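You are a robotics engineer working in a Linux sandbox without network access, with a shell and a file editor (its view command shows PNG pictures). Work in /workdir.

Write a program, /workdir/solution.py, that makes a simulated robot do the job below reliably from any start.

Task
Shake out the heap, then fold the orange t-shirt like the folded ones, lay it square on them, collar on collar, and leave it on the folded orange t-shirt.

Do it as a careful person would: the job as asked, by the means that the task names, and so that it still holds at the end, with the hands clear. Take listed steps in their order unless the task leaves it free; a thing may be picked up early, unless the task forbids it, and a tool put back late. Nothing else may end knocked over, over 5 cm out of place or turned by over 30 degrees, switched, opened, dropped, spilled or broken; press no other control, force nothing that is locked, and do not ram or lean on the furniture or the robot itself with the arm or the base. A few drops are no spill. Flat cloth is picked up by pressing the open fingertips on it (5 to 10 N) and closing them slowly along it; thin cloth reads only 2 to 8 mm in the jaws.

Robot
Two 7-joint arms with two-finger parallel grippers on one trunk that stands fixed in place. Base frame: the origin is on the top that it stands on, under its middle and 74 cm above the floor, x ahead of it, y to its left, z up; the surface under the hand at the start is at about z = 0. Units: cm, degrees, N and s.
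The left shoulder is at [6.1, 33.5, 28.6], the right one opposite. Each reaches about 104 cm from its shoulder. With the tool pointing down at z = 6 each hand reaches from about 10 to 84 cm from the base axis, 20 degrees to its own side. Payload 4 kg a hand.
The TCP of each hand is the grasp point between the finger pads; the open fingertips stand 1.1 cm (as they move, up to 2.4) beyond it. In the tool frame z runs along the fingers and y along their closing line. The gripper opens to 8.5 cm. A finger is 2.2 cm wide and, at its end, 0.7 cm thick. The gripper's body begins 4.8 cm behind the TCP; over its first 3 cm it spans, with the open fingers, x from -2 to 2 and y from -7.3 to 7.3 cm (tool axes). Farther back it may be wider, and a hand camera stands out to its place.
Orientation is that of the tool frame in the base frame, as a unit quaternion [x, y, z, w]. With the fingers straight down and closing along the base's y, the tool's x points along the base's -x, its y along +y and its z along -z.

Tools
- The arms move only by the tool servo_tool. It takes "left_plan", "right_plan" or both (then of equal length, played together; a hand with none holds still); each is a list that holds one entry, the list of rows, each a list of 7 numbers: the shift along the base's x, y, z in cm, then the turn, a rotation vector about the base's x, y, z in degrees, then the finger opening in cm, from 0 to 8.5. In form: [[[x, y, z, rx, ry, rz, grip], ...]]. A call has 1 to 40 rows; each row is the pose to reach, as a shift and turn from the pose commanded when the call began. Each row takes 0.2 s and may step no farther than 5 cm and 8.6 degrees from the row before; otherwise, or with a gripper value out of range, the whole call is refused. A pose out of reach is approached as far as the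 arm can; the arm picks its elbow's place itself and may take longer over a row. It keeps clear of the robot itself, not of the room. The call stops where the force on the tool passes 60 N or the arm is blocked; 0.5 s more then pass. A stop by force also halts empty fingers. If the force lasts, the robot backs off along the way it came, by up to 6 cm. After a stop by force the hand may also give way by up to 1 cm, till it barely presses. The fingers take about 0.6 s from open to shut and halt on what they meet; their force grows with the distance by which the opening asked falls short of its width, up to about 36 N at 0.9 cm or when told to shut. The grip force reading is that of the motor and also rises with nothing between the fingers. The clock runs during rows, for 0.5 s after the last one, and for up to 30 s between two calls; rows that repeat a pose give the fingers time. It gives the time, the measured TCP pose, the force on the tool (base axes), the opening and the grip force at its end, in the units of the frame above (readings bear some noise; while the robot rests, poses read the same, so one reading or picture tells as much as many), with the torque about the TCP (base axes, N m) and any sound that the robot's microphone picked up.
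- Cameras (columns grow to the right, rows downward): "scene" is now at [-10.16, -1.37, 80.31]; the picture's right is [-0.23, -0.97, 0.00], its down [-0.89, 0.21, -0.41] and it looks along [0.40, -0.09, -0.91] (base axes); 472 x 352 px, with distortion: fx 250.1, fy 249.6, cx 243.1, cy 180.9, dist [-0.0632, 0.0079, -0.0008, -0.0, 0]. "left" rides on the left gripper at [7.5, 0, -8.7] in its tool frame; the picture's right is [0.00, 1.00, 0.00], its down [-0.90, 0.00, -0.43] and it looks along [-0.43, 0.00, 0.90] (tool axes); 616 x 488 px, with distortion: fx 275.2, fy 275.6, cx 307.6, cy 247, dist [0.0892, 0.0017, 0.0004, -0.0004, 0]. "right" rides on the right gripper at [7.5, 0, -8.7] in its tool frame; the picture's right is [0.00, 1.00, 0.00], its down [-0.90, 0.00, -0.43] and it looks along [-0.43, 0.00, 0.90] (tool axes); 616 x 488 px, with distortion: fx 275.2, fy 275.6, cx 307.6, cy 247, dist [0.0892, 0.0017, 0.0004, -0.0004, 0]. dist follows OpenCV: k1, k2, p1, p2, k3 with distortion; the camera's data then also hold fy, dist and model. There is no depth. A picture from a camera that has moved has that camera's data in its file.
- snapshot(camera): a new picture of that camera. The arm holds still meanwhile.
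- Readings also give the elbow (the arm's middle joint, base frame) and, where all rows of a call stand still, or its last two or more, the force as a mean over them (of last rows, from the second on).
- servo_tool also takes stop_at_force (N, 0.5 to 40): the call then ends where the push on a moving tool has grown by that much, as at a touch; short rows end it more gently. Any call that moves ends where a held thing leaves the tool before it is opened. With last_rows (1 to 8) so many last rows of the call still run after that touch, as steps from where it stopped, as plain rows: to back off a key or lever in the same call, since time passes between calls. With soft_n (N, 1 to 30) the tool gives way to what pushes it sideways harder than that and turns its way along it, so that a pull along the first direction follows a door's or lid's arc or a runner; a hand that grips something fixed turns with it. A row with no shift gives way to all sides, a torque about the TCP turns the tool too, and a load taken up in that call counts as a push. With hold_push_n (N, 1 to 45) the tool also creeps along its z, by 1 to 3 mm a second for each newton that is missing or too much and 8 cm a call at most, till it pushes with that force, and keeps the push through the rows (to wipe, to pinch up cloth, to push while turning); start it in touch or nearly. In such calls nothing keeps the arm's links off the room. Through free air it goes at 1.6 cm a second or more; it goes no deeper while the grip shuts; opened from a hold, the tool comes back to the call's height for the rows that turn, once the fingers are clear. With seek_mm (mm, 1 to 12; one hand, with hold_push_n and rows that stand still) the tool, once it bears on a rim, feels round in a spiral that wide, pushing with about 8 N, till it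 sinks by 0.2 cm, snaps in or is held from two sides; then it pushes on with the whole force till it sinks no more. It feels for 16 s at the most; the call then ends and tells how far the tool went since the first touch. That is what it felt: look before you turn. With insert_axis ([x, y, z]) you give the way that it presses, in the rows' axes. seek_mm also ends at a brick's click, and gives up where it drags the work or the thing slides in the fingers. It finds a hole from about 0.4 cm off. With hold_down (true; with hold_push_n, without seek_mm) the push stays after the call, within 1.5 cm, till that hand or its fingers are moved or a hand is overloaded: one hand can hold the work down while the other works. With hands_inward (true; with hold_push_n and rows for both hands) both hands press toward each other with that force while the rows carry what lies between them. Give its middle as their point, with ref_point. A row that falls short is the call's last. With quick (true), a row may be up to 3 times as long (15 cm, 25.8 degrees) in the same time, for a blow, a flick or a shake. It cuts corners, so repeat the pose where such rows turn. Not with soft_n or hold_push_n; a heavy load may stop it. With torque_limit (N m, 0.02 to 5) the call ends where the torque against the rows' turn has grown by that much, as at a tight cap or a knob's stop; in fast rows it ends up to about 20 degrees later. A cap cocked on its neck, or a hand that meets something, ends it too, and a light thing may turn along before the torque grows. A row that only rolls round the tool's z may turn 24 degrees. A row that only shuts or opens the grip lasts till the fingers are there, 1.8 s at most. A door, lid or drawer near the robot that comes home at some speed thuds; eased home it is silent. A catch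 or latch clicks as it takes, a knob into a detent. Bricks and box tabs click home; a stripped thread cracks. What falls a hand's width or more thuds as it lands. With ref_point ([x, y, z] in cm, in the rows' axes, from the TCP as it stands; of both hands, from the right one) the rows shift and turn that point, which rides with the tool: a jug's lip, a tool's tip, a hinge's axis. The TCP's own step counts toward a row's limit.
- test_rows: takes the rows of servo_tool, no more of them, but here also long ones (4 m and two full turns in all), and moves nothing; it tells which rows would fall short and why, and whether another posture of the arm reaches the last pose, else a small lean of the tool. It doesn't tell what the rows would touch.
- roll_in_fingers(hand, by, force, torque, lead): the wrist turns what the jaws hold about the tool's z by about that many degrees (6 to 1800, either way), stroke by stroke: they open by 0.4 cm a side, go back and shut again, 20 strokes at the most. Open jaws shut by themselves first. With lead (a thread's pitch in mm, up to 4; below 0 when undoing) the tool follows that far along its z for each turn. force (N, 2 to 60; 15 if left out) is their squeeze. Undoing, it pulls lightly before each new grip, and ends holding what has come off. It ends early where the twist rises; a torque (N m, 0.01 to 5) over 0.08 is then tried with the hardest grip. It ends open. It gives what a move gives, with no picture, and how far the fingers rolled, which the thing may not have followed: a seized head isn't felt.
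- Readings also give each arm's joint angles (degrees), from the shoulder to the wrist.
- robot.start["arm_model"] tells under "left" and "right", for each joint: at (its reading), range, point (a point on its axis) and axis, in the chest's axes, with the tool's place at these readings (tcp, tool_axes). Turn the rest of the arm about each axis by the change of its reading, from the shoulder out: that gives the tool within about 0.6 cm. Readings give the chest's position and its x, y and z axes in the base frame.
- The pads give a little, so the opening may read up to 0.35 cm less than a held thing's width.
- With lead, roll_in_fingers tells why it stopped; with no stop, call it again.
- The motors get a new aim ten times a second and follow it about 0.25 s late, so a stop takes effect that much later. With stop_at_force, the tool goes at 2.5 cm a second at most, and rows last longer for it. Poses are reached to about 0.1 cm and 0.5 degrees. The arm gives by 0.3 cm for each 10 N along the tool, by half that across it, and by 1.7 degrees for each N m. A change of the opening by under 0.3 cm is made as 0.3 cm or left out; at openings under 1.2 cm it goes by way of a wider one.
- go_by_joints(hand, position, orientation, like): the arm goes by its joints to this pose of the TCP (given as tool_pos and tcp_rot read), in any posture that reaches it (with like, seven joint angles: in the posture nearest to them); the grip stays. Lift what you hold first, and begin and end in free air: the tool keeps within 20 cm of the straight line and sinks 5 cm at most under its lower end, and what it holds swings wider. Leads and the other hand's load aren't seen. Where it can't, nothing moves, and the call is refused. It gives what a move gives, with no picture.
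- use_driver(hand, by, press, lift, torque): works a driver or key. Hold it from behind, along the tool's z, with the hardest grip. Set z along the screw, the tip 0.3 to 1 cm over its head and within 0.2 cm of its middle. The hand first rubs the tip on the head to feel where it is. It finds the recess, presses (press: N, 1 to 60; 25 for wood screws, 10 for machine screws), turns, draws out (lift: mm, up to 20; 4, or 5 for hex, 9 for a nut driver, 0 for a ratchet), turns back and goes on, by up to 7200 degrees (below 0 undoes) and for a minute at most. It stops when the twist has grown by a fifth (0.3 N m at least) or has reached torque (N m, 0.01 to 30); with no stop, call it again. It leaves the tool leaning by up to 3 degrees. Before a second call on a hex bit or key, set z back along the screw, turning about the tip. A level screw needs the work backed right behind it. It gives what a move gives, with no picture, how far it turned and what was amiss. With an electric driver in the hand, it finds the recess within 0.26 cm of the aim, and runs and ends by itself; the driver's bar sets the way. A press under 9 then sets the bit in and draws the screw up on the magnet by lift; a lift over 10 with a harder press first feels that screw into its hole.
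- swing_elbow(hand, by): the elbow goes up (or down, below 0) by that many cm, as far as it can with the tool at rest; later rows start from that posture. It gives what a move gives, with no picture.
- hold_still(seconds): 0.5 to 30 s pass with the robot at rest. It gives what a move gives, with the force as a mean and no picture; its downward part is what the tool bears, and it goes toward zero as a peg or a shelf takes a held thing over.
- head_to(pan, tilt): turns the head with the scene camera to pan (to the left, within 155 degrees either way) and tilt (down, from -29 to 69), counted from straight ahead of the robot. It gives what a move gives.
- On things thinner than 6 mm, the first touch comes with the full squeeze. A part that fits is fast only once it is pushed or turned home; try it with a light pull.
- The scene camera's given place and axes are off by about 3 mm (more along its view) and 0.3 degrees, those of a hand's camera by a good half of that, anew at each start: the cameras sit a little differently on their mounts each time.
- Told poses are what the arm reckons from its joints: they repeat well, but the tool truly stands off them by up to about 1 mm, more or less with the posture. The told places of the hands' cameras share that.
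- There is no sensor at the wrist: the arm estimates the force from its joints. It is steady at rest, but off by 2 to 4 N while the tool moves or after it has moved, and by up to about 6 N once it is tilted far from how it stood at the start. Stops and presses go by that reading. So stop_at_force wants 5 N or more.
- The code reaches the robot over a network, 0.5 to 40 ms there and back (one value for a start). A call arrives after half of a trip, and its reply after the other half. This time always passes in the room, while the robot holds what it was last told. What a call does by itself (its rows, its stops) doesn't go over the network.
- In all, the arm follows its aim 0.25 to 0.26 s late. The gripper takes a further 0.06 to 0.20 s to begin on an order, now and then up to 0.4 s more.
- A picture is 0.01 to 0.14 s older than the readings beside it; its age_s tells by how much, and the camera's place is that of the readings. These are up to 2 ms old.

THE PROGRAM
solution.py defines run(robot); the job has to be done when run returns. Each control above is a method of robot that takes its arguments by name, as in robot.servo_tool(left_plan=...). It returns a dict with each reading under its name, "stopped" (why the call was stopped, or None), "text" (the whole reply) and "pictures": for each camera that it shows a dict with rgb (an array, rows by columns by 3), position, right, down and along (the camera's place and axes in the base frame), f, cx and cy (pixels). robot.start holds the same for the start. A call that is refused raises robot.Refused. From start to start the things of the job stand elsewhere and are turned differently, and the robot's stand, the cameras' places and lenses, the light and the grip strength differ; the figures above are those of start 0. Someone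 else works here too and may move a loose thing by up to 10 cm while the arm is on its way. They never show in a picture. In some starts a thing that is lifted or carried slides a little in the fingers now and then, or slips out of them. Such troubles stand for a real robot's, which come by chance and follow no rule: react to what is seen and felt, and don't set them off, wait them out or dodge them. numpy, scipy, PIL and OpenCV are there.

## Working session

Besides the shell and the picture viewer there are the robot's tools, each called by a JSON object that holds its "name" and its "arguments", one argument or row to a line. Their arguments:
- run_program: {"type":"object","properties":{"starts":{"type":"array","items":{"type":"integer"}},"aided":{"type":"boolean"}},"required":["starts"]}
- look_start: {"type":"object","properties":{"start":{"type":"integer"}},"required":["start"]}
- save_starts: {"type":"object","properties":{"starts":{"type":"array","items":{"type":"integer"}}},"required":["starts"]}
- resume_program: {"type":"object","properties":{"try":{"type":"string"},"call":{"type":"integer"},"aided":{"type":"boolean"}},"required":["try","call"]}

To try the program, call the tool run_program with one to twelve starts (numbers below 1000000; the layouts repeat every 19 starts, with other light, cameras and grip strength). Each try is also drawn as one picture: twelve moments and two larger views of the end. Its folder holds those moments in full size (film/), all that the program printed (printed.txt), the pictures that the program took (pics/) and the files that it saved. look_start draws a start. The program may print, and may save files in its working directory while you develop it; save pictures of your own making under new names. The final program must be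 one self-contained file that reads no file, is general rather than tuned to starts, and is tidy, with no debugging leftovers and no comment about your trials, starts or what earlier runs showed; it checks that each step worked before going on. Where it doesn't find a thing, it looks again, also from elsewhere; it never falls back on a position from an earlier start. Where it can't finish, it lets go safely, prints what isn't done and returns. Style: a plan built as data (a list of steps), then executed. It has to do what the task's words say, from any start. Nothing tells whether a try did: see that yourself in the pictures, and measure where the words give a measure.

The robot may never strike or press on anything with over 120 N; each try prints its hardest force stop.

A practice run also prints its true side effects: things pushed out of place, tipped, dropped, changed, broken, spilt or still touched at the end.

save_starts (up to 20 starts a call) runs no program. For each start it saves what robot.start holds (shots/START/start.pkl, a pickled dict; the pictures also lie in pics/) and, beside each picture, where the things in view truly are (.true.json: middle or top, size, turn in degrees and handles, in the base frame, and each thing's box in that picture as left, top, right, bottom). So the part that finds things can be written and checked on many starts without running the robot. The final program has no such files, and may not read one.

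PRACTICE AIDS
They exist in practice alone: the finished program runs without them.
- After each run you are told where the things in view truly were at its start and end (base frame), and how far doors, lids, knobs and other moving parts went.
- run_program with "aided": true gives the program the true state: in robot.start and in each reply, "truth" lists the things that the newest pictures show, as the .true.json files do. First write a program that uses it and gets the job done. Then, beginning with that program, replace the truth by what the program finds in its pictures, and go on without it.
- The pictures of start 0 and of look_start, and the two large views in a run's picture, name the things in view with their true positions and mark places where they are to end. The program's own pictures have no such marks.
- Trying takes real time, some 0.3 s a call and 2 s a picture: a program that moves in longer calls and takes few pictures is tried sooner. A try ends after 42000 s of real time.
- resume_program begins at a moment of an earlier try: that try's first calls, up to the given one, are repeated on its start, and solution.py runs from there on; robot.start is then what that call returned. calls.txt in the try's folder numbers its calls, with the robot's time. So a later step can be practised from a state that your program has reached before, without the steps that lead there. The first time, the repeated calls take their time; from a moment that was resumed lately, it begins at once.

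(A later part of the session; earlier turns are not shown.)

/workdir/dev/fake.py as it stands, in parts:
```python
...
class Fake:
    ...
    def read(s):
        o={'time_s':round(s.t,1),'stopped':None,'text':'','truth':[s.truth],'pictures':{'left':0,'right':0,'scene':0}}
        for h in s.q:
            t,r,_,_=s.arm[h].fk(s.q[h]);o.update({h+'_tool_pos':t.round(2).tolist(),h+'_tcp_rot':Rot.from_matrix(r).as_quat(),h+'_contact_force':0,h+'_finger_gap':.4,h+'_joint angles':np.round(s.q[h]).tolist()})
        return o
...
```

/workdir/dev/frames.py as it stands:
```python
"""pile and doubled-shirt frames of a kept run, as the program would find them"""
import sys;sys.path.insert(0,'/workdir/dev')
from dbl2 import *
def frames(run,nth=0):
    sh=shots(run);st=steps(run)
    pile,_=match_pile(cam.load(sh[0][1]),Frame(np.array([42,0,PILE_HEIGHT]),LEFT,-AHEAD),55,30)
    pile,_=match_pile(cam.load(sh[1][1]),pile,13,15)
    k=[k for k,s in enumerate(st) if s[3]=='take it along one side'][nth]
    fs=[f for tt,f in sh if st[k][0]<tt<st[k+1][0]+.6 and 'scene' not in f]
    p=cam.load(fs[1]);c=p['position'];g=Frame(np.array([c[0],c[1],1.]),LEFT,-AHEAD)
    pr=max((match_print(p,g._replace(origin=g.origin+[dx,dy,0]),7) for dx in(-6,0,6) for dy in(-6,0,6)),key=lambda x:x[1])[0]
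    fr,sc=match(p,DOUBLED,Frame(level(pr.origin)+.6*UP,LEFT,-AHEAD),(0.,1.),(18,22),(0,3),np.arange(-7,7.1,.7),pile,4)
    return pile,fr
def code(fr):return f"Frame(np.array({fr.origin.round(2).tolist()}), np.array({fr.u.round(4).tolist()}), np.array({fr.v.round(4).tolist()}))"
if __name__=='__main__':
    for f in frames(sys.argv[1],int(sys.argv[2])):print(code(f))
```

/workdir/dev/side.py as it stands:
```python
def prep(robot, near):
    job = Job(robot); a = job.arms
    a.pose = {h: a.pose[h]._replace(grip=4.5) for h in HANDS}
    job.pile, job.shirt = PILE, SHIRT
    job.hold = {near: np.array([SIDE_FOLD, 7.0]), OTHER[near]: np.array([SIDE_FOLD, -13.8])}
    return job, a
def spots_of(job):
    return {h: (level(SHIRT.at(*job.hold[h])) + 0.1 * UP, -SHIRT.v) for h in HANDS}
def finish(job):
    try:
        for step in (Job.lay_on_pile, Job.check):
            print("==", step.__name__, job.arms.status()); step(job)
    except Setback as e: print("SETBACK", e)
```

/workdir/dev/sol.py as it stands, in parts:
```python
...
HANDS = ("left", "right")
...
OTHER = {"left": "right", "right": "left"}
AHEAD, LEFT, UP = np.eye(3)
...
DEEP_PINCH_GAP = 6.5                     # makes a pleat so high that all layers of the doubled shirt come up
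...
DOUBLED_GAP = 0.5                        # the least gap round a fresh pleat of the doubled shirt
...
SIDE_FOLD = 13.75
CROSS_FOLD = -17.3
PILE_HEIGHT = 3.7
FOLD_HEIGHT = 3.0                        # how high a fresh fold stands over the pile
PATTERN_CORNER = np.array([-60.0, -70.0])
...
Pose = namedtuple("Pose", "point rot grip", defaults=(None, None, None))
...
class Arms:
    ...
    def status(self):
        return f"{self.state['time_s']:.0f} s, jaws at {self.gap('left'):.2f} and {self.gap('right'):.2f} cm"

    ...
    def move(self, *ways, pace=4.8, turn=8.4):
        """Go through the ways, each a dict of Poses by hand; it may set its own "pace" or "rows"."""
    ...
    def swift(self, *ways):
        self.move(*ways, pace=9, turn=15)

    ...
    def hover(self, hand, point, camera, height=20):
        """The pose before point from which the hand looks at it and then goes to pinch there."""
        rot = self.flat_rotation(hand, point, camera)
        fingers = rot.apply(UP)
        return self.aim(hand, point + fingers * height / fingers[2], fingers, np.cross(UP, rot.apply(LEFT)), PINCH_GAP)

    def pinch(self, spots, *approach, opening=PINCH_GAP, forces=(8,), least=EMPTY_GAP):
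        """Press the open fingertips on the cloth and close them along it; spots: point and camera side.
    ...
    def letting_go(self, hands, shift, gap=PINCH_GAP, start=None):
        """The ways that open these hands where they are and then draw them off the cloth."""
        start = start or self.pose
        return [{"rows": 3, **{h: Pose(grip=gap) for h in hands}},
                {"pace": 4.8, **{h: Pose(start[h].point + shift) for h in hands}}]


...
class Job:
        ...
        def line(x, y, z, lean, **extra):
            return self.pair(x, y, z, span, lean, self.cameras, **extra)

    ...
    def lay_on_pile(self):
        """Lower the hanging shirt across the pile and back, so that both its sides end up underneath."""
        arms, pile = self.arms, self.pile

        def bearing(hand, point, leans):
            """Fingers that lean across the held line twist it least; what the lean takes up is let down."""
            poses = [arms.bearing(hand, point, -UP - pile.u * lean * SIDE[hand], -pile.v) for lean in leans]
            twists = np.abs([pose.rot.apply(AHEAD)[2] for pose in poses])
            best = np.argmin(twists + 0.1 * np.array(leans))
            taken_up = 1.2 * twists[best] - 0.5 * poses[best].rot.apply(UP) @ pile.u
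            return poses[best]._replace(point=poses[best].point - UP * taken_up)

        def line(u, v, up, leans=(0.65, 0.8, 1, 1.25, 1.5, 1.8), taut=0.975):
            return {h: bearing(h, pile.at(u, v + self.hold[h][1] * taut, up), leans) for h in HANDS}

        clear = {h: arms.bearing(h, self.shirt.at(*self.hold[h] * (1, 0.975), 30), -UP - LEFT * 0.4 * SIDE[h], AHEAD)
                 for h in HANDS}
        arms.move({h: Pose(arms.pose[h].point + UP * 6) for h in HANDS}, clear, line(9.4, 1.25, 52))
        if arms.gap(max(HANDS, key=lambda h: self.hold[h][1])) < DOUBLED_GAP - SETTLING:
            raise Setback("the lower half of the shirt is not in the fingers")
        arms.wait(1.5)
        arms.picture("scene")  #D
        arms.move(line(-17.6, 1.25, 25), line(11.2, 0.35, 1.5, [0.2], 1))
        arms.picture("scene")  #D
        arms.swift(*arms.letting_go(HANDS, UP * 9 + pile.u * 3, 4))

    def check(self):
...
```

```bash
cd /workdir; cat dev/side.py; cat dev/exp.sh; ls keep; for r in 027_start31 027_start34 027_start51; do echo == $r; head -30 runs/$r/printed.txt; done
```

```text
def prep(robot, near):
    job = Job(robot); a = job.arms
    a.pose = {h: a.pose[h]._replace(grip=4.5) for h in HANDS}
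    job.pile, job.shirt = PILE, SHIRT
    job.hold = {near: np.array([SIDE_FOLD, 7.0]), OTHER[near]: np.array([SIDE_FOLD, -13.8])}
    return job, a
def spots_of(job):
    return {h: (level(SHIRT.at(*job.hold[h])) + 0.1 * UP, -SHIRT.v) for h in HANDS}
def finish(job):
    try:
        for step in (Job.lay_on_pile, Job.check):
            print("==", step.__name__, job.arms.status()); step(job)
    except Setback as e: print("SETBACK", e)
#!/bin/bash
# exp.sh RUN NTH < body : solution.py = debug program + body, with PILE and SHIRT of that run's NTH doubled lay
python3 - "$1" "$2" "$(cat)" <<'P'
import sys;sys.path.insert(0,'/workdir/dev')
from frames import *
pile,fr=frames(sys.argv[1],int(sys.argv[2]))
s=open('/workdir/dev/sol.py').read()
s=s[:s.index('def run(robot)')]+f"PILE={code(pile)}\nSHIRT={code(fr)}\n"+sys.argv[3]+"\n"
open('/workdir/solution.py','w').write(s);print(code(pile),code(fr))
P
python3 -m py_compile /workdir/solution.py
024_start24
024_start29
024_start33
024_start45
026_start33
027_start31
027_start34
027_start37
027_start39
027_start51
027_start54
== 027_start31
0 s, jaws at 8.52 and 8.52 cm: free the hands
14 s, jaws at 8.52 and 8.52 cm: find the pile
17 s, jaws at 8.52 and 8.52 cm: take the shirt by its edge
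26 s, jaws at 0.36 and 8.52 cm: take it by both sleeves
66 s, jaws at 0.31 and 0.41 cm: shake it out
70 s, jaws at 0.31 and 0.41 cm: lay it open
75 s, jaws at 0.31 and 0.41 cm: take it by its middle
94 s, jaws at 0.43 and 0.36 cm: lay it down doubled
102 s, jaws at 0.43 and 0.36 cm: take it along one side
131 s, jaws at 0.84 and 0.79 cm: fold it onto the pile
144 s, jaws at 4.03 and 4.01 cm: check it
149 s, jaws at 8.52 and 8.47 cm: could not check it: the shirt is creased
149 s, jaws at 8.52 and 8.47 cm: free the hands
153 s, jaws at 8.52 and 8.47 cm: find the pile
153 s, jaws at 8.52 and 8.47 cm: take the shirt by its edge
159 s, jaws at 0.43 and 8.47 cm: take it by both sleeves
361 s, jaws at 0.31 and 0.36 cm: shake it out
365 s, jaws at 0.31 and 0.36 cm: lay it open
370 s, jaws at 0.31 and 0.36 cm: take it by its middle
388 s, jaws at 0.48 and 0.41 cm: lay it down doubled
396 s, jaws at 0.43 and 0.36 cm: take it along one side
421 s, jaws at 0.67 and 0.72 cm: fold it onto the pile
435 s, jaws at 4.03 and 4.01 cm: check it
the shirt lies folded on the pile
== 027_start34
0 s, jaws at 8.51 and 8.51 cm: free the hands
14 s, jaws at 8.51 and 8.51 cm: find the pile
17 s, jaws at 8.51 and 8.51 cm: take the shirt by its edge
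30 s, jaws at 0.87 and 8.51 cm: take it by both sleeves
64 s, jaws at 0.30 and 0.34 cm: shake it out
68 s, jaws at 0.30 and 0.34 cm: lay it open
74 s, jaws at 0.27 and 0.34 cm: take it by its middle
96 s, jaws at 0.76 and 0.34 cm: lay it down doubled
108 s, jaws at 0.30 and 0.34 cm: take it along one side
126 s, jaws at 8.51 and 8.51 cm: could not take it along one side: the shirt does not lie doubled
126 s, jaws at 8.51 and 8.51 cm: free the hands
131 s, jaws at 8.51 and 8.51 cm: find the pile
131 s, jaws at 8.51 and 8.51 cm: take the shirt by its edge
139 s, jaws at 0.42 and 8.51 cm: take it by both sleeves
248 s, jaws at 0.27 and 0.23 cm: could not take it by both sleeves: row 1 steps farther than a row can; nothing moved
248 s, jaws at 0.27 and 0.23 cm: free the hands
263 s, jaws at 0.27 and 8.51 cm: find the pile
263 s, jaws at 0.27 and 8.51 cm: take the shirt by its edge
263 s, jaws at 0.27 and 8.51 cm: take it by both sleeves
333 s, jaws at 0.27 and 0.30 cm: shake it out
336 s, jaws at 0.27 and 0.30 cm: lay it open
341 s, jaws at 0.27 and 0.30 cm: take it by its middle
360 s, jaws at 0.34 and 0.34 cm: lay it down doubled
368 s, jaws at 0.34 and 0.34 cm: take it along one side
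396 s, jaws at 0.68 and 0.68 cm: fold it onto the pile
410 s, jaws at 3.99 and 4.03 cm: check it
415 s, jaws at 8.47 and 8.51 cm: could not check it: the shirt is creased
415 s, jaws at 8.47 and 8.51 cm: free the hands
419 s, jaws at 8.47 and 8.51 cm: find the pile
419 s, jaws at 8.47 and 8.51 cm: take the shirt by its edge
== 027_start51
0 s, jaws at 8.51 and 8.51 cm: free the hands
15 s, jaws at 8.51 and 8.51 cm: find the pile
19 s, jaws at 8.51 and 8.51 cm: take the shirt by its edge
29 s, jaws at 0.36 and 8.51 cm: take it by both sleeves
65 s, jaws at 0.36 and 0.32 cm: shake it out
69 s, jaws at 0.36 and 0.32 cm: lay it open
75 s, jaws at 0.36 and 0.29 cm: take it by its middle
90 s, jaws at 0.40 and 0.44 cm: lay it down doubled
99 s, jaws at 0.36 and 0.40 cm: take it along one side
128 s, jaws at 0.80 and 0.80 cm: fold it onto the pile
142 s, jaws at 4.01 and 3.95 cm: check it
148 s, jaws at 8.51 and 8.51 cm: could not check it: the shirt is creased
148 s, jaws at 8.51 and 8.51 cm: free the hands
153 s, jaws at 8.51 and 8.51 cm: find the pile
153 s, jaws at 8.51 and 8.51 cm: take the shirt by its edge
158 s, jaws at 0.47 and 8.51 cm: take it by both sleeves
362 s, jaws at 0.15 and 8.51 cm: could not take it by both sleeves: the sleeves were not found
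362 s, jaws at 0.15 and 8.51 cm: free the hands
376 s, jaws at 0.15 and 8.51 cm: find the pile
376 s, jaws at 0.15 and 8.51 cm: take the shirt by its edge
376 s, jaws at 0.15 and 8.51 cm: take it by both sleeves
564 s, jaws at 8.51 and 0.29 cm: could not take it by both sleeves: the sleeves were not found
564 s, jaws at 8.51 and 0.29 cm: free the hands
573 s, jaws at 8.51 and 0.29 cm: find the pile
573 s, jaws at 8.51 and 0.29 cm: take the shirt by its edge
573 s, jaws at 8.51 and 0.29 cm: take it by both sleeves
715 s, jaws at 0.32 and 0.32 cm: shake it out
719 s, jaws at 0.32 and 0.32 cm: lay it open
725 s, jaws at 0.29 and 0.32 cm: take it by its middle
741 s, jaws at 0.36 and 0.36 cm: lay it down doubled
```

```bash
cd /workdir; sed -n 40,90p runs/027_start31/calls.txt | cut -c1-160; cat dev/fin.py; cat dev/chk.py
```

```text
40 70.1 s servo_tool
41 74.9 s servo_tool
42 78.8 s servo_tool
43 85.2 s go_by_joints
44 89.0 s go_by_joints
45 89.0 s snapshot
46 89.0 s snapshot
47 91.4 s servo_tool
48 93.7 s servo_tool
49 101.5 s servo_tool
50 104.9 s servo_tool
51 109.5 s go_by_joints
52 118.6 s go_by_joints
53 118.6 s snapshot
54 118.7 s snapshot
55 121.9 s servo_tool
56 123.2 s servo_tool
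57 130.6 s servo_tool
58 135.2 s servo_tool
59 137.2 s hold_still
60 141.0 s servo_tool
61 144.4 s servo_tool
62 147.3 s servo_tool
63 149.3 s go_by_joints
64 149.3 s snapshot
65 151.2 s go_by_joints
66 152.8 s go_by_joints
67 152.8 s snapshot
68 152.8 s snapshot
69 152.9 s snapshot
70 156.4 s servo_tool
71 157.1 s servo_tool
72 159.0 s servo_tool
73 164.2 s servo_tool
74 166.3 s hold_still
75 166.4 s snapshot
76 166.4 s snapshot
77 167.5 s servo_tool
78 169.6 s hold_still
79 169.6 s snapshot
80 169.6 s snapshot
81 171.4 s servo_tool
82 171.4 s snapshot
83 171.5 s snapshot
84 179.0 s servo_tool
85 183.1 s servo_tool
86 183.1 s snapshot
87 185.7 s servo_tool
88 188.5 s servo_tool
89 190.6 s hold_still
90 190.6 s snapshot
"""python3 dev/fin.py RUN... : hang, lay and end of resumed S-lay runs"""
import sys,glob;sys.path.insert(0,'/workdir/dev')
import cv2,mont,numpy as np,cam,sol,json
def truth(k):
    tr=[]
    for c in('scene','left','right'):tr+=json.load(open(f'/workdir/shots/{k%19}/pics/000_{c}.true.json'))['things']
    return [t for t in tr if t['name'].startswith('folded') and t['centre'][2]>2][0]
def crop(f,c,r):
    p=cam.load(f);u,v=cam.project(p,np.array([c]))[0];d=np.linalg.norm(c-p['position']);k=r/d*p['f']
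    M=np.array([[220/k,0,220-u*220/k],[0,220/k,220-v*220/k]]);return cv2.warpAffine(p['rgb'][...,::-1],M,(440,440),flags=cv2.INTER_CUBIC)
ims=[]
for run in sys.argv[1:]:
    t=truth(int(run.split('start')[1]));c=np.array(t['centre'],float)
    fs=[f for f in sorted(glob.glob(f'/workdir/runs/{run}/pics/*.png')) if '/000_' not in f]
    sc=[f for f in fs if 'scene' in f];hs=[f for f in fs if 'scene' not in f]
    y=np.radians(t['yaw']-90);fr=sol.Frame(c*[1,1,0]+[0,0,5],np.array([-np.sin(y),np.cos(y),0]),-np.array([np.cos(y),np.sin(y),0]))
    top=sol.colours(cam.load(hs[-1]),fr.grid(np.arange(22,-22,-.1),np.arange(-22,22,.1))).astype(np.uint8)[...,::-1].copy()
    cv2.rectangle(top,(220-143,220-186),(220+143,220+186),(255,0,0),1);cv2.putText(top,run,(3,14),0,.5,(255,0,0),1)
    ims+=[crop(sc[-3],c+[0,8,28],32),crop(sc[-2],c,26),crop(sc[-1],c,24),top]
mont.mont(ims,4,440,440)
"""python3 dev/chk.py RUN... : every final check of these kept runs, from above"""
import sys,glob,json;sys.path.insert(0,'/workdir/dev')
from dbl2 import *
def pile_of(run):
    sh=shots(run)
    pile,_=match_pile(cam.load(sh[0][1]),Frame(np.array([42,0,PILE_HEIGHT]),LEFT,-AHEAD),55,30)
    return match_pile(cam.load(sh[1][1]),pile,13,15)[0]
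def checks(run):
    sh=shots(run)
    return [(t,[f for tt,f in sh if tt>t and 'right' in f][0]) for t,a,b,name in steps(run) if name=='check it']
if __name__=='__main__':
  ims=[]
  for run in sys.argv[1:]:
    pile=pile_of(run)
    for t,f in checks(run):
        p=cam.load(f);pr,cl=match_print(p,pile._replace(origin=pile.origin+UP),6)
        txt=f'{run[:3]}/{run[9:]} {t:.0f}s cr {creases(p,pr):.1f} ov {overhang(p,pile,1.5):.1f} ap {frames_apart(pile,pr):.1f}'
        print(txt,pile.place_of(pr.origin).round(1))
        fr=pile._replace(origin=pile.at(0.,.6,1.3))
        im=colours(p,fr.grid(np.arange(17.5,-17.5,-.1),np.arange(-22,22,.1))).astype(np.uint8)[...,::-1].copy()
        cv2.rectangle(im,(175-143,220-186),(175+143,220+186),(255,0,0),1);cv2.putText(im,txt,(3,14),0,.5,(255,0,0),1);ims.append(im)
  mont.mont(ims,min(5,len(ims)),350,440)
```

```bash
cd /workdir; python3 dev/chk.py 027_start31 027_start34 027_start37 027_start39 027_start51 027_start54
```

```text
027/31 144s cr 3.1 ov 0.0 ap 0.8 [0.  0.5]
027/31 435s cr 0.0 ov 0.0 ap 0.7 [0.2 0.3]
027/34 410s cr 2.2 ov 0.0 ap 0.6 [0.  0.2]
027/34 625s cr 1.0 ov 0.0 ap 1.5 [0.3 0.7]
027/37 144s cr 0.0 ov 0.0 ap 0.5 [-0.   0.5]
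027/39 165s cr 0.0 ov 0.0 ap 1.6 [-0.7 -0.3]
027/51 142s cr 5.2 ov 0.0 ap 0.5 [-0.5 -0. ]
027/51 791s cr 2.9 ov 0.0 ap 0.3 [ 0.3 -0. ]
027/54 148s cr 0.0 ov 0.0 ap 0.5 [ 0.  -0.5]
```

View /workdir/pics/a.png

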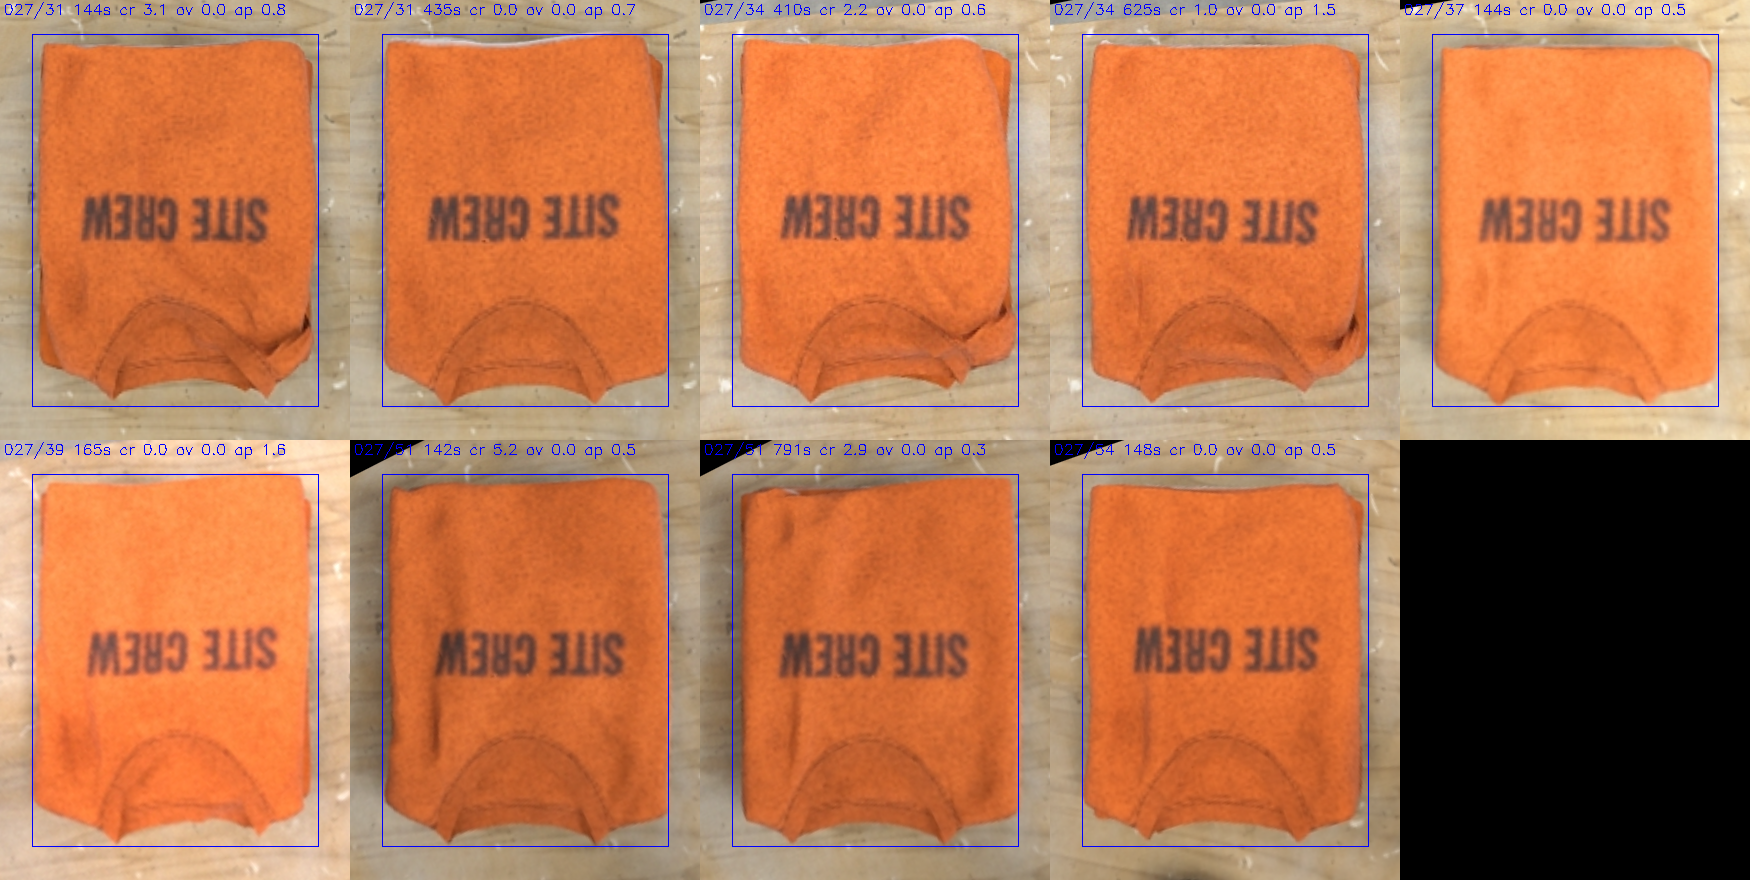

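```bash
cd /workdir; python3 - <<'P'
s=open('dev/sol.py').read()
s=s.replace("""np.array([SIDE_FOLD, 7.0]), OTHER[near]: np.array([SIDE_FOLD, -13.8])}""","""np.array([SIDE_FOLD, SIDE_HOLDS[0]]), OTHER[near]: np.array([SIDE_FOLD, SIDE_HOLDS[1]])}""")
s=s.replace("""CROSS_FOLD = -17.3
""","""CROSS_FOLD = -17.3
SIDE_HOLDS = (10.5, -13.3)               # where along the side fold the hands take the doubled shirt
""")
s=s.replace("""line(9.4, 1.25, 52))""","""line(9.4, SHEAR[0], 52))""")
s=s.replace("""arms.move(line(-17.6, 1.25, 25), line(11.2, 0.35, 1.5, [0.2], 1))""","""arms.move(line(-17.6, SHEAR[0], 25), line(11.2, SHEAR[1], 1.5, [0.2], 1))""")
s=s.replace("""PILE_HEIGHT = 3.7
""","""SHEAR = (0.5, 0.15)
PILE_HEIGHT = 3.7
""")
s=s.replace("""        arms.swift(*arms.letting_go(HANDS, UP * 9 + pile.u * 3, 4))
""","""        arms.move(*({h: Pose(arms.pose[h].point + pile.u * out + UP * up, grip=gap) for h in HANDS}
                    for out, up, gap in ((0, 0, 1.6), (0.7, 0.5, 3), (1.4, 1.2, 4), (3, 9, 4))))
""")
open('dev/sol.py','w').write(s)
s=open('dev/side.py').read()
s=s.replace("[SIDE_FOLD, 7.0]","[SIDE_FOLD, SIDE_HOLDS[0]]").replace("[SIDE_FOLD, -13.8]","[SIDE_FOLD, SIDE_HOLDS[1]]")
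s+='''def go(robot, near):
    job, a = prep(robot, near); spots = spots_of(job)
    print(a.pinch(spots, {h: a.hover(h, *spots[h], 14) for h in HANDS}, opening=DEEP_PINCH_GAP, forces=(14, 15, 15), least=DOUBLED_GAP), a.status())
    finish(job)
'''
open('dev/side.py','w').write(s)
P
(cat dev/side.py; echo 'def run(robot): go(robot, "left")') | dev/exp.sh 027_start31 0; cat dev/frames.py
```

```text
Frame(np.array([47.73, -32.74, 3.7]), np.array([-0.0, 1.0, 0.0]), np.array([-1.0, -0.0, 0.0])) Frame(np.array([39.71, -6.62, 0.6]), np.array([-0.0244, 0.9997, 0.0]), np.array([-0.9997, -0.0244, 0.0]))
"""pile and doubled-shirt frames of a kept run, as the program would find them"""
import sys;sys.path.insert(0,'/workdir/dev')
from dbl2 import *
def frames(run,nth=0):
    sh=shots(run);st=steps(run)
    pile,_=match_pile(cam.load(sh[0][1]),Frame(np.array([42,0,PILE_HEIGHT]),LEFT,-AHEAD),55,30)
    pile,_=match_pile(cam.load(sh[1][1]),pile,13,15)
    k=[k for k,s in enumerate(st) if s[3]=='take it along one side'][nth]
    fs=[f for tt,f in sh if st[k][0]<tt<st[k+1][0]+.6 and 'scene' not in f]
    p=cam.load(fs[1]);c=p['position'];g=Frame(np.array([c[0],c[1],1.]),LEFT,-AHEAD)
    pr=max((match_print(p,g._replace(origin=g.origin+[dx,dy,0]),7) for dx in(-6,0,6) for dy in(-6,0,6)),key=lambda x:x[1])[0]
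    fr,sc=match(p,DOUBLED,Frame(level(pr.origin)+.6*UP,LEFT,-AHEAD),(0.,1.),(18,22),(0,3),np.arange(-7,7.1,.7),pile,4)
    return pile,fr
def code(fr):return f"Frame(np.array({fr.origin.round(2).tolist()}), np.array({fr.u.round(4).tolist()}), np.array({fr.v.round(4).tolist()}))"
if __name__=='__main__':
    for f in frames(sys.argv[1],int(sys.argv[2])):print(code(f))
```

{"name": "resume_program", "arguments": {
  "try": "027_start31",
  "call": 55
}}

```text
start 31: the program ran to its end; ended at 150 s after 20 calls; force stops 0; side effects: none; picture: runs/028_start31/film.png
truly, at the start (base frame, cm): pile top [46.7, -33.1, 3.5], turned 89.0 degrees; orange work t-shirt middle [28.1, 30.0, 4.4], its own corners (two of the hem, then the upper outer ends) [[28.6, 39.4, 0.4], [29.9, 28.7, 0.2], [16.5, 39.7, 1.2], [35.0, 36.0, 0.1]], the middle of its top edge [23.5, 19.5, 0.4], 12% lying open; folded orange t-shirt middle [47.0, -33.2, 2.9], turned 90.0 degrees; folded orange t-shirt middle [46.5, -33.5, 0.9], turned 88.0 degrees
truly, at the end (base frame, cm): pile top [46.7, -33.1, 3.5], turned 89.0 degrees; orange work t-shirt middle [48.4, -33.4, 5.2], its own corners (two of the hem, then the upper outer ends) [[34.1, -33.6, 4.1], [34.5, -29.6, 4.3], [43.6, -39.9, 4.9], [44.9, -29.2, 4.0]], the middle of its top edge [30.7, -33.7, 4.1], 27% lying open
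[12s sim 123.4] 5 rows  
   l [28.9, 6.8, 2.1] F[-0.4, 1.5, 14.1] gap 6.84 q[41, 36, -10, 125, 17, 20, -67] 
   r [52.8, 7.4, 2.1] F[-1.0, 0.5, 7.4] gap 6.6 q[35, 59, -12, 66, 13, 56, -48]
push {'left': 15.7, 'right': 9.4} {'left': 0.24, 'right': 0.24}
[25s sim 124.1] 1 rows  
   l [28.9, 6.8, 2.1] F[-0.4, 1.3, 14.2] gap 6.84 q[42, 36, -10, 125, 17, 20, -67] 
   r [52.8, 7.5, 2.1] F[-2.1, 0.0, 9.8] gap 6.65 q[35, 59, -12, 66, 13, 56, -48]
push {'left': 15.8, 'right': 11.8} {'left': 0.24, 'right': np.float64(0.424)}
[169s sim 131.2] 5 rows  
   l [29.0, 6.7, 2.8] F[1.3, 0.5, 12.7] gap 0.84 q[41, 35, -11, 125, 17, 21, -66] 
   r [52.8, 7.4, 2.8] F[-1.0, -1.8, 8.7] gap 0.84 q[35, 59, -12, 66, 13, 57, -47]
True 131 s, jaws at 0.84 and 0.84 cm
== lay_on_pile 131 s, jaws at 0.84 and 0.84 cm
[240s sim 135.9] 17 rows  
   l [37.0, -21.9, 56.8] F[0.9, -1.7, -3.6] gap 0.72 q[33, 24, -28, 46, -13, 74, -56] 
   r [59.6, -24.9, 57.0] F[1.7, -1.1, -0.6] gap 0.77 q[-33, 27, -35, 46, -30, 92, 6]
[266s sim ] snap scene 
[328s sim 141.7] 16 rows  
   l [37.2, -21.2, 7.4] F[1.5, -3.0, 1.9] gap 0.84 q[52, 49, -9, 77, 1, 44, -58] 
   r [61.0, -22.1, 7.5] F[-1.0, -2.9, 3.8] gap 0.79 q[-3, 48, -14, 82, -1, 50, -6]
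[329s sim ] snap scene 
[378s sim 145.2] 5 rows  
   l [37.1, -18.2, 15.9] F[0.2, -2.1, -1.4] gap 4.08 q[50, 41, -10, 77, 0, 53, -56] 
   r [60.9, -19.0, 16.4] F[-0.4, -0.4, -0.9] gap 4.03 q[1, 42, -14, 75, -2, 62, -10]
== check 145 s, jaws at 4.08 and 4.03 cm
[380s sim 147.5] 8 rows  
   l [41.9, 42.0, 41.9] F[-0.1, 0.2, -0.4] gap 8.52 q[9, -9, 24, 97, -2, 70, -2] 
   r [42.0, -42.1, 42.1] F[0.5, 0.0, -0.3] gap 8.52 q[-22, -7, -1, 96, -8, 71, 4]
[382s sim 149.6] joints  
   l [42.0, 41.9, 41.9] F[-0.2, 0.1, -0.1] gap 8.52 q[9, -9, 24, 97, -2, 70, -2] 
   r [40.9, -32.8, 48.1] F[0.1, -1.0, 0.1] gap 8.52 q[-1, -1, -2, 77, 0, 94, 0]
[383s sim ] snap right 
[383s sim ] snap scene 
check [0.0, 0.25] [0.0, 1.0, 0.0] [-0.0, 1.0, 0.0] 0.32 0.25 [np.float64(0.0), np.float64(0.0), np.float64(0.0), np.float64(0.0)]
creases 0.5
```

```bash
cd /workdir; for r in runs/028_*; do mkdir -p keep/$(basename $r); cp -r $r/pics keep/$(basename $r)/; done; python3 dev/fin.py 028_start31
```

```text
(no output)
```

View /workdir/pics/a.png

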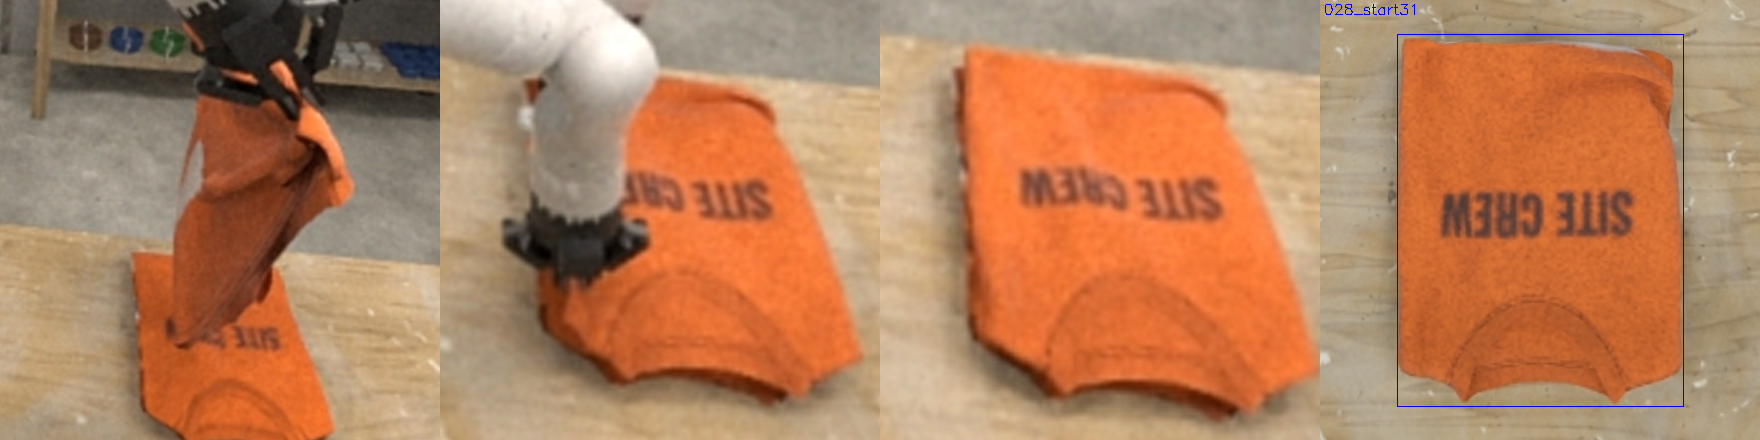

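```bash
cd /workdir; sed -i 's/^SIDE_HOLDS = (10.5, -13.3)/SIDE_HOLDS = (10.0, -14.8)/; s/^SHEAR = (0.5, 0.15)/SHEAR = (0.6, 0.25)/' dev/sol.py; (cat dev/side.py; echo 'def run(robot): go(robot, "left")') | dev/exp.sh 027_start31 0
```

```text
Frame(np.array([47.73, -32.74, 3.7]), np.array([-0.0, 1.0, 0.0]), np.array([-1.0, -0.0, 0.0])) Frame(np.array([39.71, -6.62, 0.6]), np.array([-0.0244, 0.9997, 0.0]), np.array([-0.9997, -0.0244, 0.0]))
```

{"name": "resume_program", "arguments": {
  "try": "027_start31",
  "call": 55
}}

```text
start 31: the program ran to its end; ended at 151 s after 20 calls; force stops 0; side effects: none; picture: runs/029_start31/film.png
truly, at the start (base frame, cm): pile top [46.7, -33.1, 3.5], turned 89.0 degrees; orange work t-shirt middle [28.1, 30.0, 4.4], its own corners (two of the hem, then the upper outer ends) [[28.6, 39.4, 0.4], [29.9, 28.7, 0.2], [16.5, 39.7, 1.2], [35.0, 36.0, 0.1]], the middle of its top edge [23.5, 19.5, 0.4], 12% lying open; folded orange t-shirt middle [47.0, -33.2, 2.9], turned 90.0 degrees; folded orange t-shirt middle [46.5, -33.5, 0.9], turned 88.0 degrees
truly, at the end (base frame, cm): pile top [46.7, -33.1, 3.5], turned 89.0 degrees; orange work t-shirt middle [48.4, -33.4, 5.2], its own corners (two of the hem, then the upper outer ends) [[34.2, -33.7, 4.1], [34.3, -29.6, 4.3], [43.4, -40.0, 5.4], [44.3, -29.8, 4.0]], the middle of its top edge [30.4, -33.9, 4.1], 28% lying open
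[14s sim 123.4] 5 rows  
   l [29.4, 6.8, 2.1] F[-0.3, 1.3, 14.8] gap 6.84 q[41, 37, -10, 124, 17, 20, -66] 
   r [54.2, 7.5, 2.2] F[-1.9, -0.2, 7.6] gap 6.6 q[34, 60, -12, 62, 13, 58, -46]
push {'left': 16.4, 'right': 9.6} {'left': 0.24, 'right': 0.24}
[27s sim 124.1] 1 rows  
   l [29.4, 6.8, 2.1] F[-0.4, 1.3, 14.7] gap 6.84 q[41, 37, -10, 124, 17, 20, -66] 
   r [54.3, 7.5, 2.1] F[-2.5, -0.5, 9.3] gap 6.65 q[34, 61, -12, 62, 13, 58, -46]
push {'left': 16.3, 'right': 11.3} {'left': 0.24, 'right': np.float64(0.41600000000000004)}
[170s sim 131.2] 5 rows  
   l [29.5, 6.8, 2.8] F[0.2, 1.7, 13.1] gap 0.65 q[40, 36, -10, 124, 17, 21, -66] 
   r [54.4, 7.5, 2.8] F[-0.9, -1.4, 8.4] gap 0.84 q[34, 60, -13, 62, 13, 59, -46]
True 131 s, jaws at 0.65 and 0.84 cm
== lay_on_pile 131 s, jaws at 0.65 and 0.84 cm
[272s sim 136.3] 17 rows  
   l [37.4, -22.0, 56.7] F[1.1, -2.0, -3.7] gap 0.65 q[33, 25, -28, 46, -13, 74, -55] 
   r [60.9, -24.8, 57.0] F[2.1, -1.6, -1.3] gap 0.72 q[-33, 28, -36, 46, -29, 90, 8]
[304s sim ] snap scene 
[369s sim 142.0] 16 rows  
   l [37.5, -21.4, 7.4] F[1.0, -2.1, 2.9] gap 0.67 q[51, 50, -10, 76, 1, 44, -57] 
   r [62.3, -22.0, 7.5] F[-0.9, -1.0, 2.8] gap 0.79 q[-3, 49, -14, 78, 0, 52, -7]
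[370s sim ] snap scene 
[428s sim 145.7] 5 rows  
   l [37.4, -18.2, 16.0] F[1.2, -0.5, -1.5] gap 4.03 q[49, 41, -10, 77, 0, 54, -56] 
   r [62.2, -19.0, 16.4] F[0.4, 0.3, 0.1] gap 4.03 q[0, 43, -14, 72, -1, 64, -10]
== check 146 s, jaws at 4.03 and 4.03 cm
[430s sim 148.5] 8 rows  
   l [42.1, 41.8, 42.0] F[-0.2, -0.2, 0.6] gap 8.52 q[8, -8, 23, 97, -2, 70, -2] 
   r [42.1, -42.0, 42.1] F[0.6, -0.6, -0.8] gap 8.52 q[-24, -7, -2, 96, -9, 71, 4]
[433s sim 151.3] joints  
   l [42.1, 41.8, 42.0] F[-0.2, 0.0, 0.5] gap 8.52 q[8, -8, 23, 97, -2, 70, -2] 
   r [41.0, -32.9, 48.1] F[-1.5, -0.6, -0.7] gap 8.52 q[-4, -1, -4, 76, -1, 94, 1]
[434s sim ] snap right 
[435s sim ] snap scene 
check [-0.0, 0.25] [-0.02, 1.0, 0.0] [-0.0, 1.0, 0.0] 0.33 0.59 [np.float64(0.0), np.float64(0.0), np.float64(0.0), np.float64(0.0)]
creases 0.0
```

```bash
cd /workdir; for r in runs/029_*; do mkdir -p keep/$(basename $r); cp -r $r/pics keep/$(basename $r)/; done; python3 dev/fin.py 028_start31 029_start31 026_start33
```

```text
(no output)
```

View /workdir/pics/a.png

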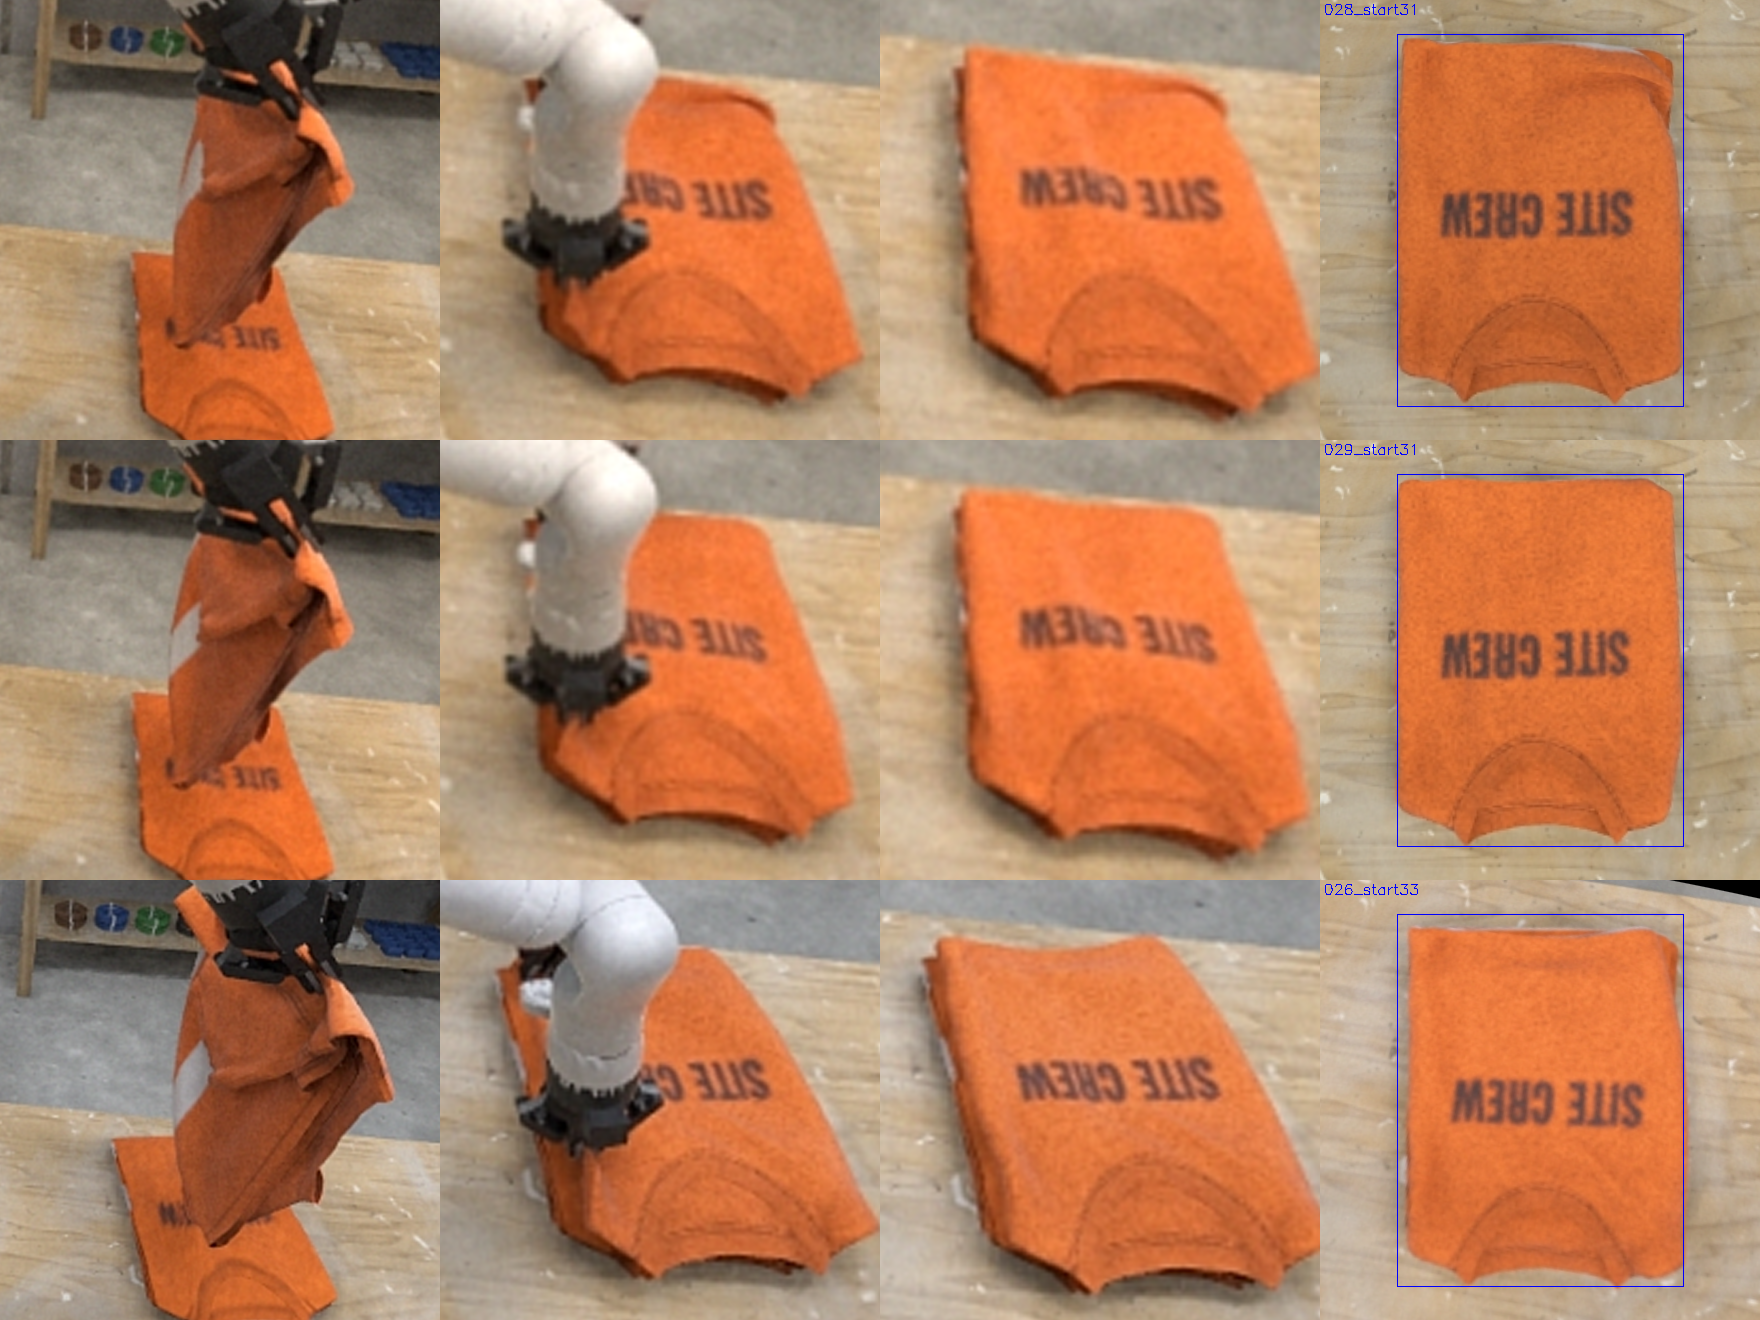

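```bash
cd /workdir; cat dev/holds.py; python3 dev/holds.py 027_start51 150 400
```

```text
"""python3 dev/holds.py RUN T0 T1 : the scene picture of each two-hand hold and each hang"""
import sys;sys.path.insert(0,'/workdir/dev')
from dbl2 import *
run,t0,t1=sys.argv[1],float(sys.argv[2]),float(sys.argv[3])
sh=[s for s in shots(run) if t0<s[0]<t1];ims=[]
for i,(t,f) in enumerate(sh):
    if 'scene' not in f:continue
    hang=i and t-sh[i-1][0]<.3
    if hang:continue
    if i+1<len(sh) and 'scene' in sh[i+1][1] and sh[i+1][0]-t<2:continue
    im=cv2.imread(f)[:250,20:452].copy();cv2.putText(im,f'{t:.0f}',(3,240),0,.7,(0,255,0),2);ims.append(im)
mont.mont(ims,6,310,180)
```

View /workdir/pics/a.png

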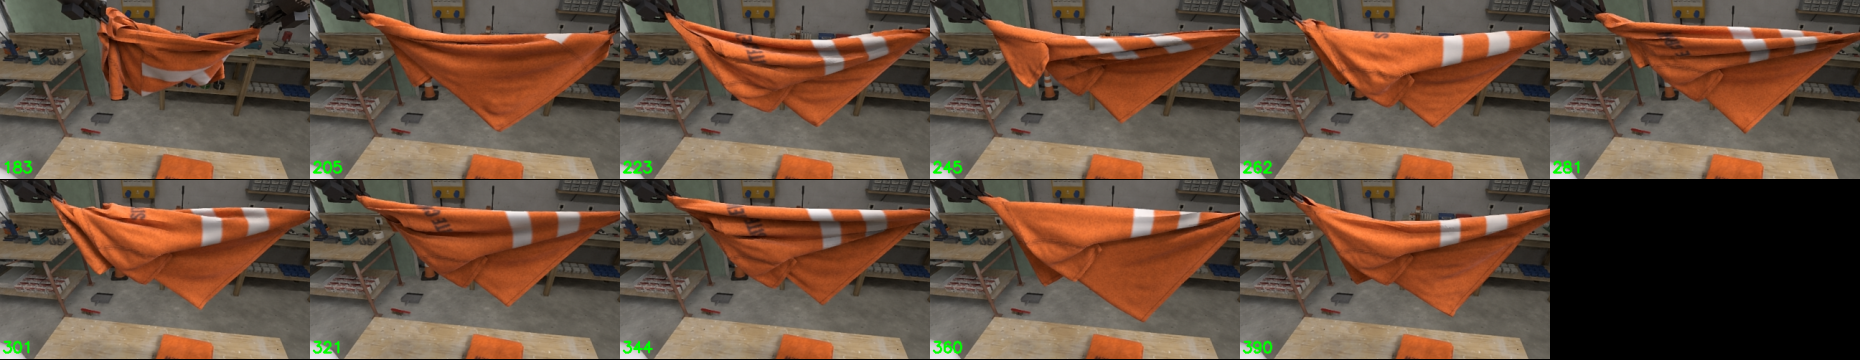

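```bash
cd /workdir; python3 dev/holds.py 027_start51 400 720; cp pics/a.png pics/b1.png; python3 dev/holds.py 027_start31 150 365; cp pics/a.png pics/b2.png; python3 dev/holds.py 027_start34 130 600; cp pics/a.png pics/b3.png; python3 - <<'P'
import cv2,numpy as np
ims=[cv2.imread(f'/workdir/pics/b{i}.png') for i in (1,2,3)]
cv2.imwrite('/workdir/pics/a.png',np.vstack([np.vstack([i,np.full((8,i.shape[1],3),255,np.uint8)]) for i in ims]))
P
```

```text
(no output)
```

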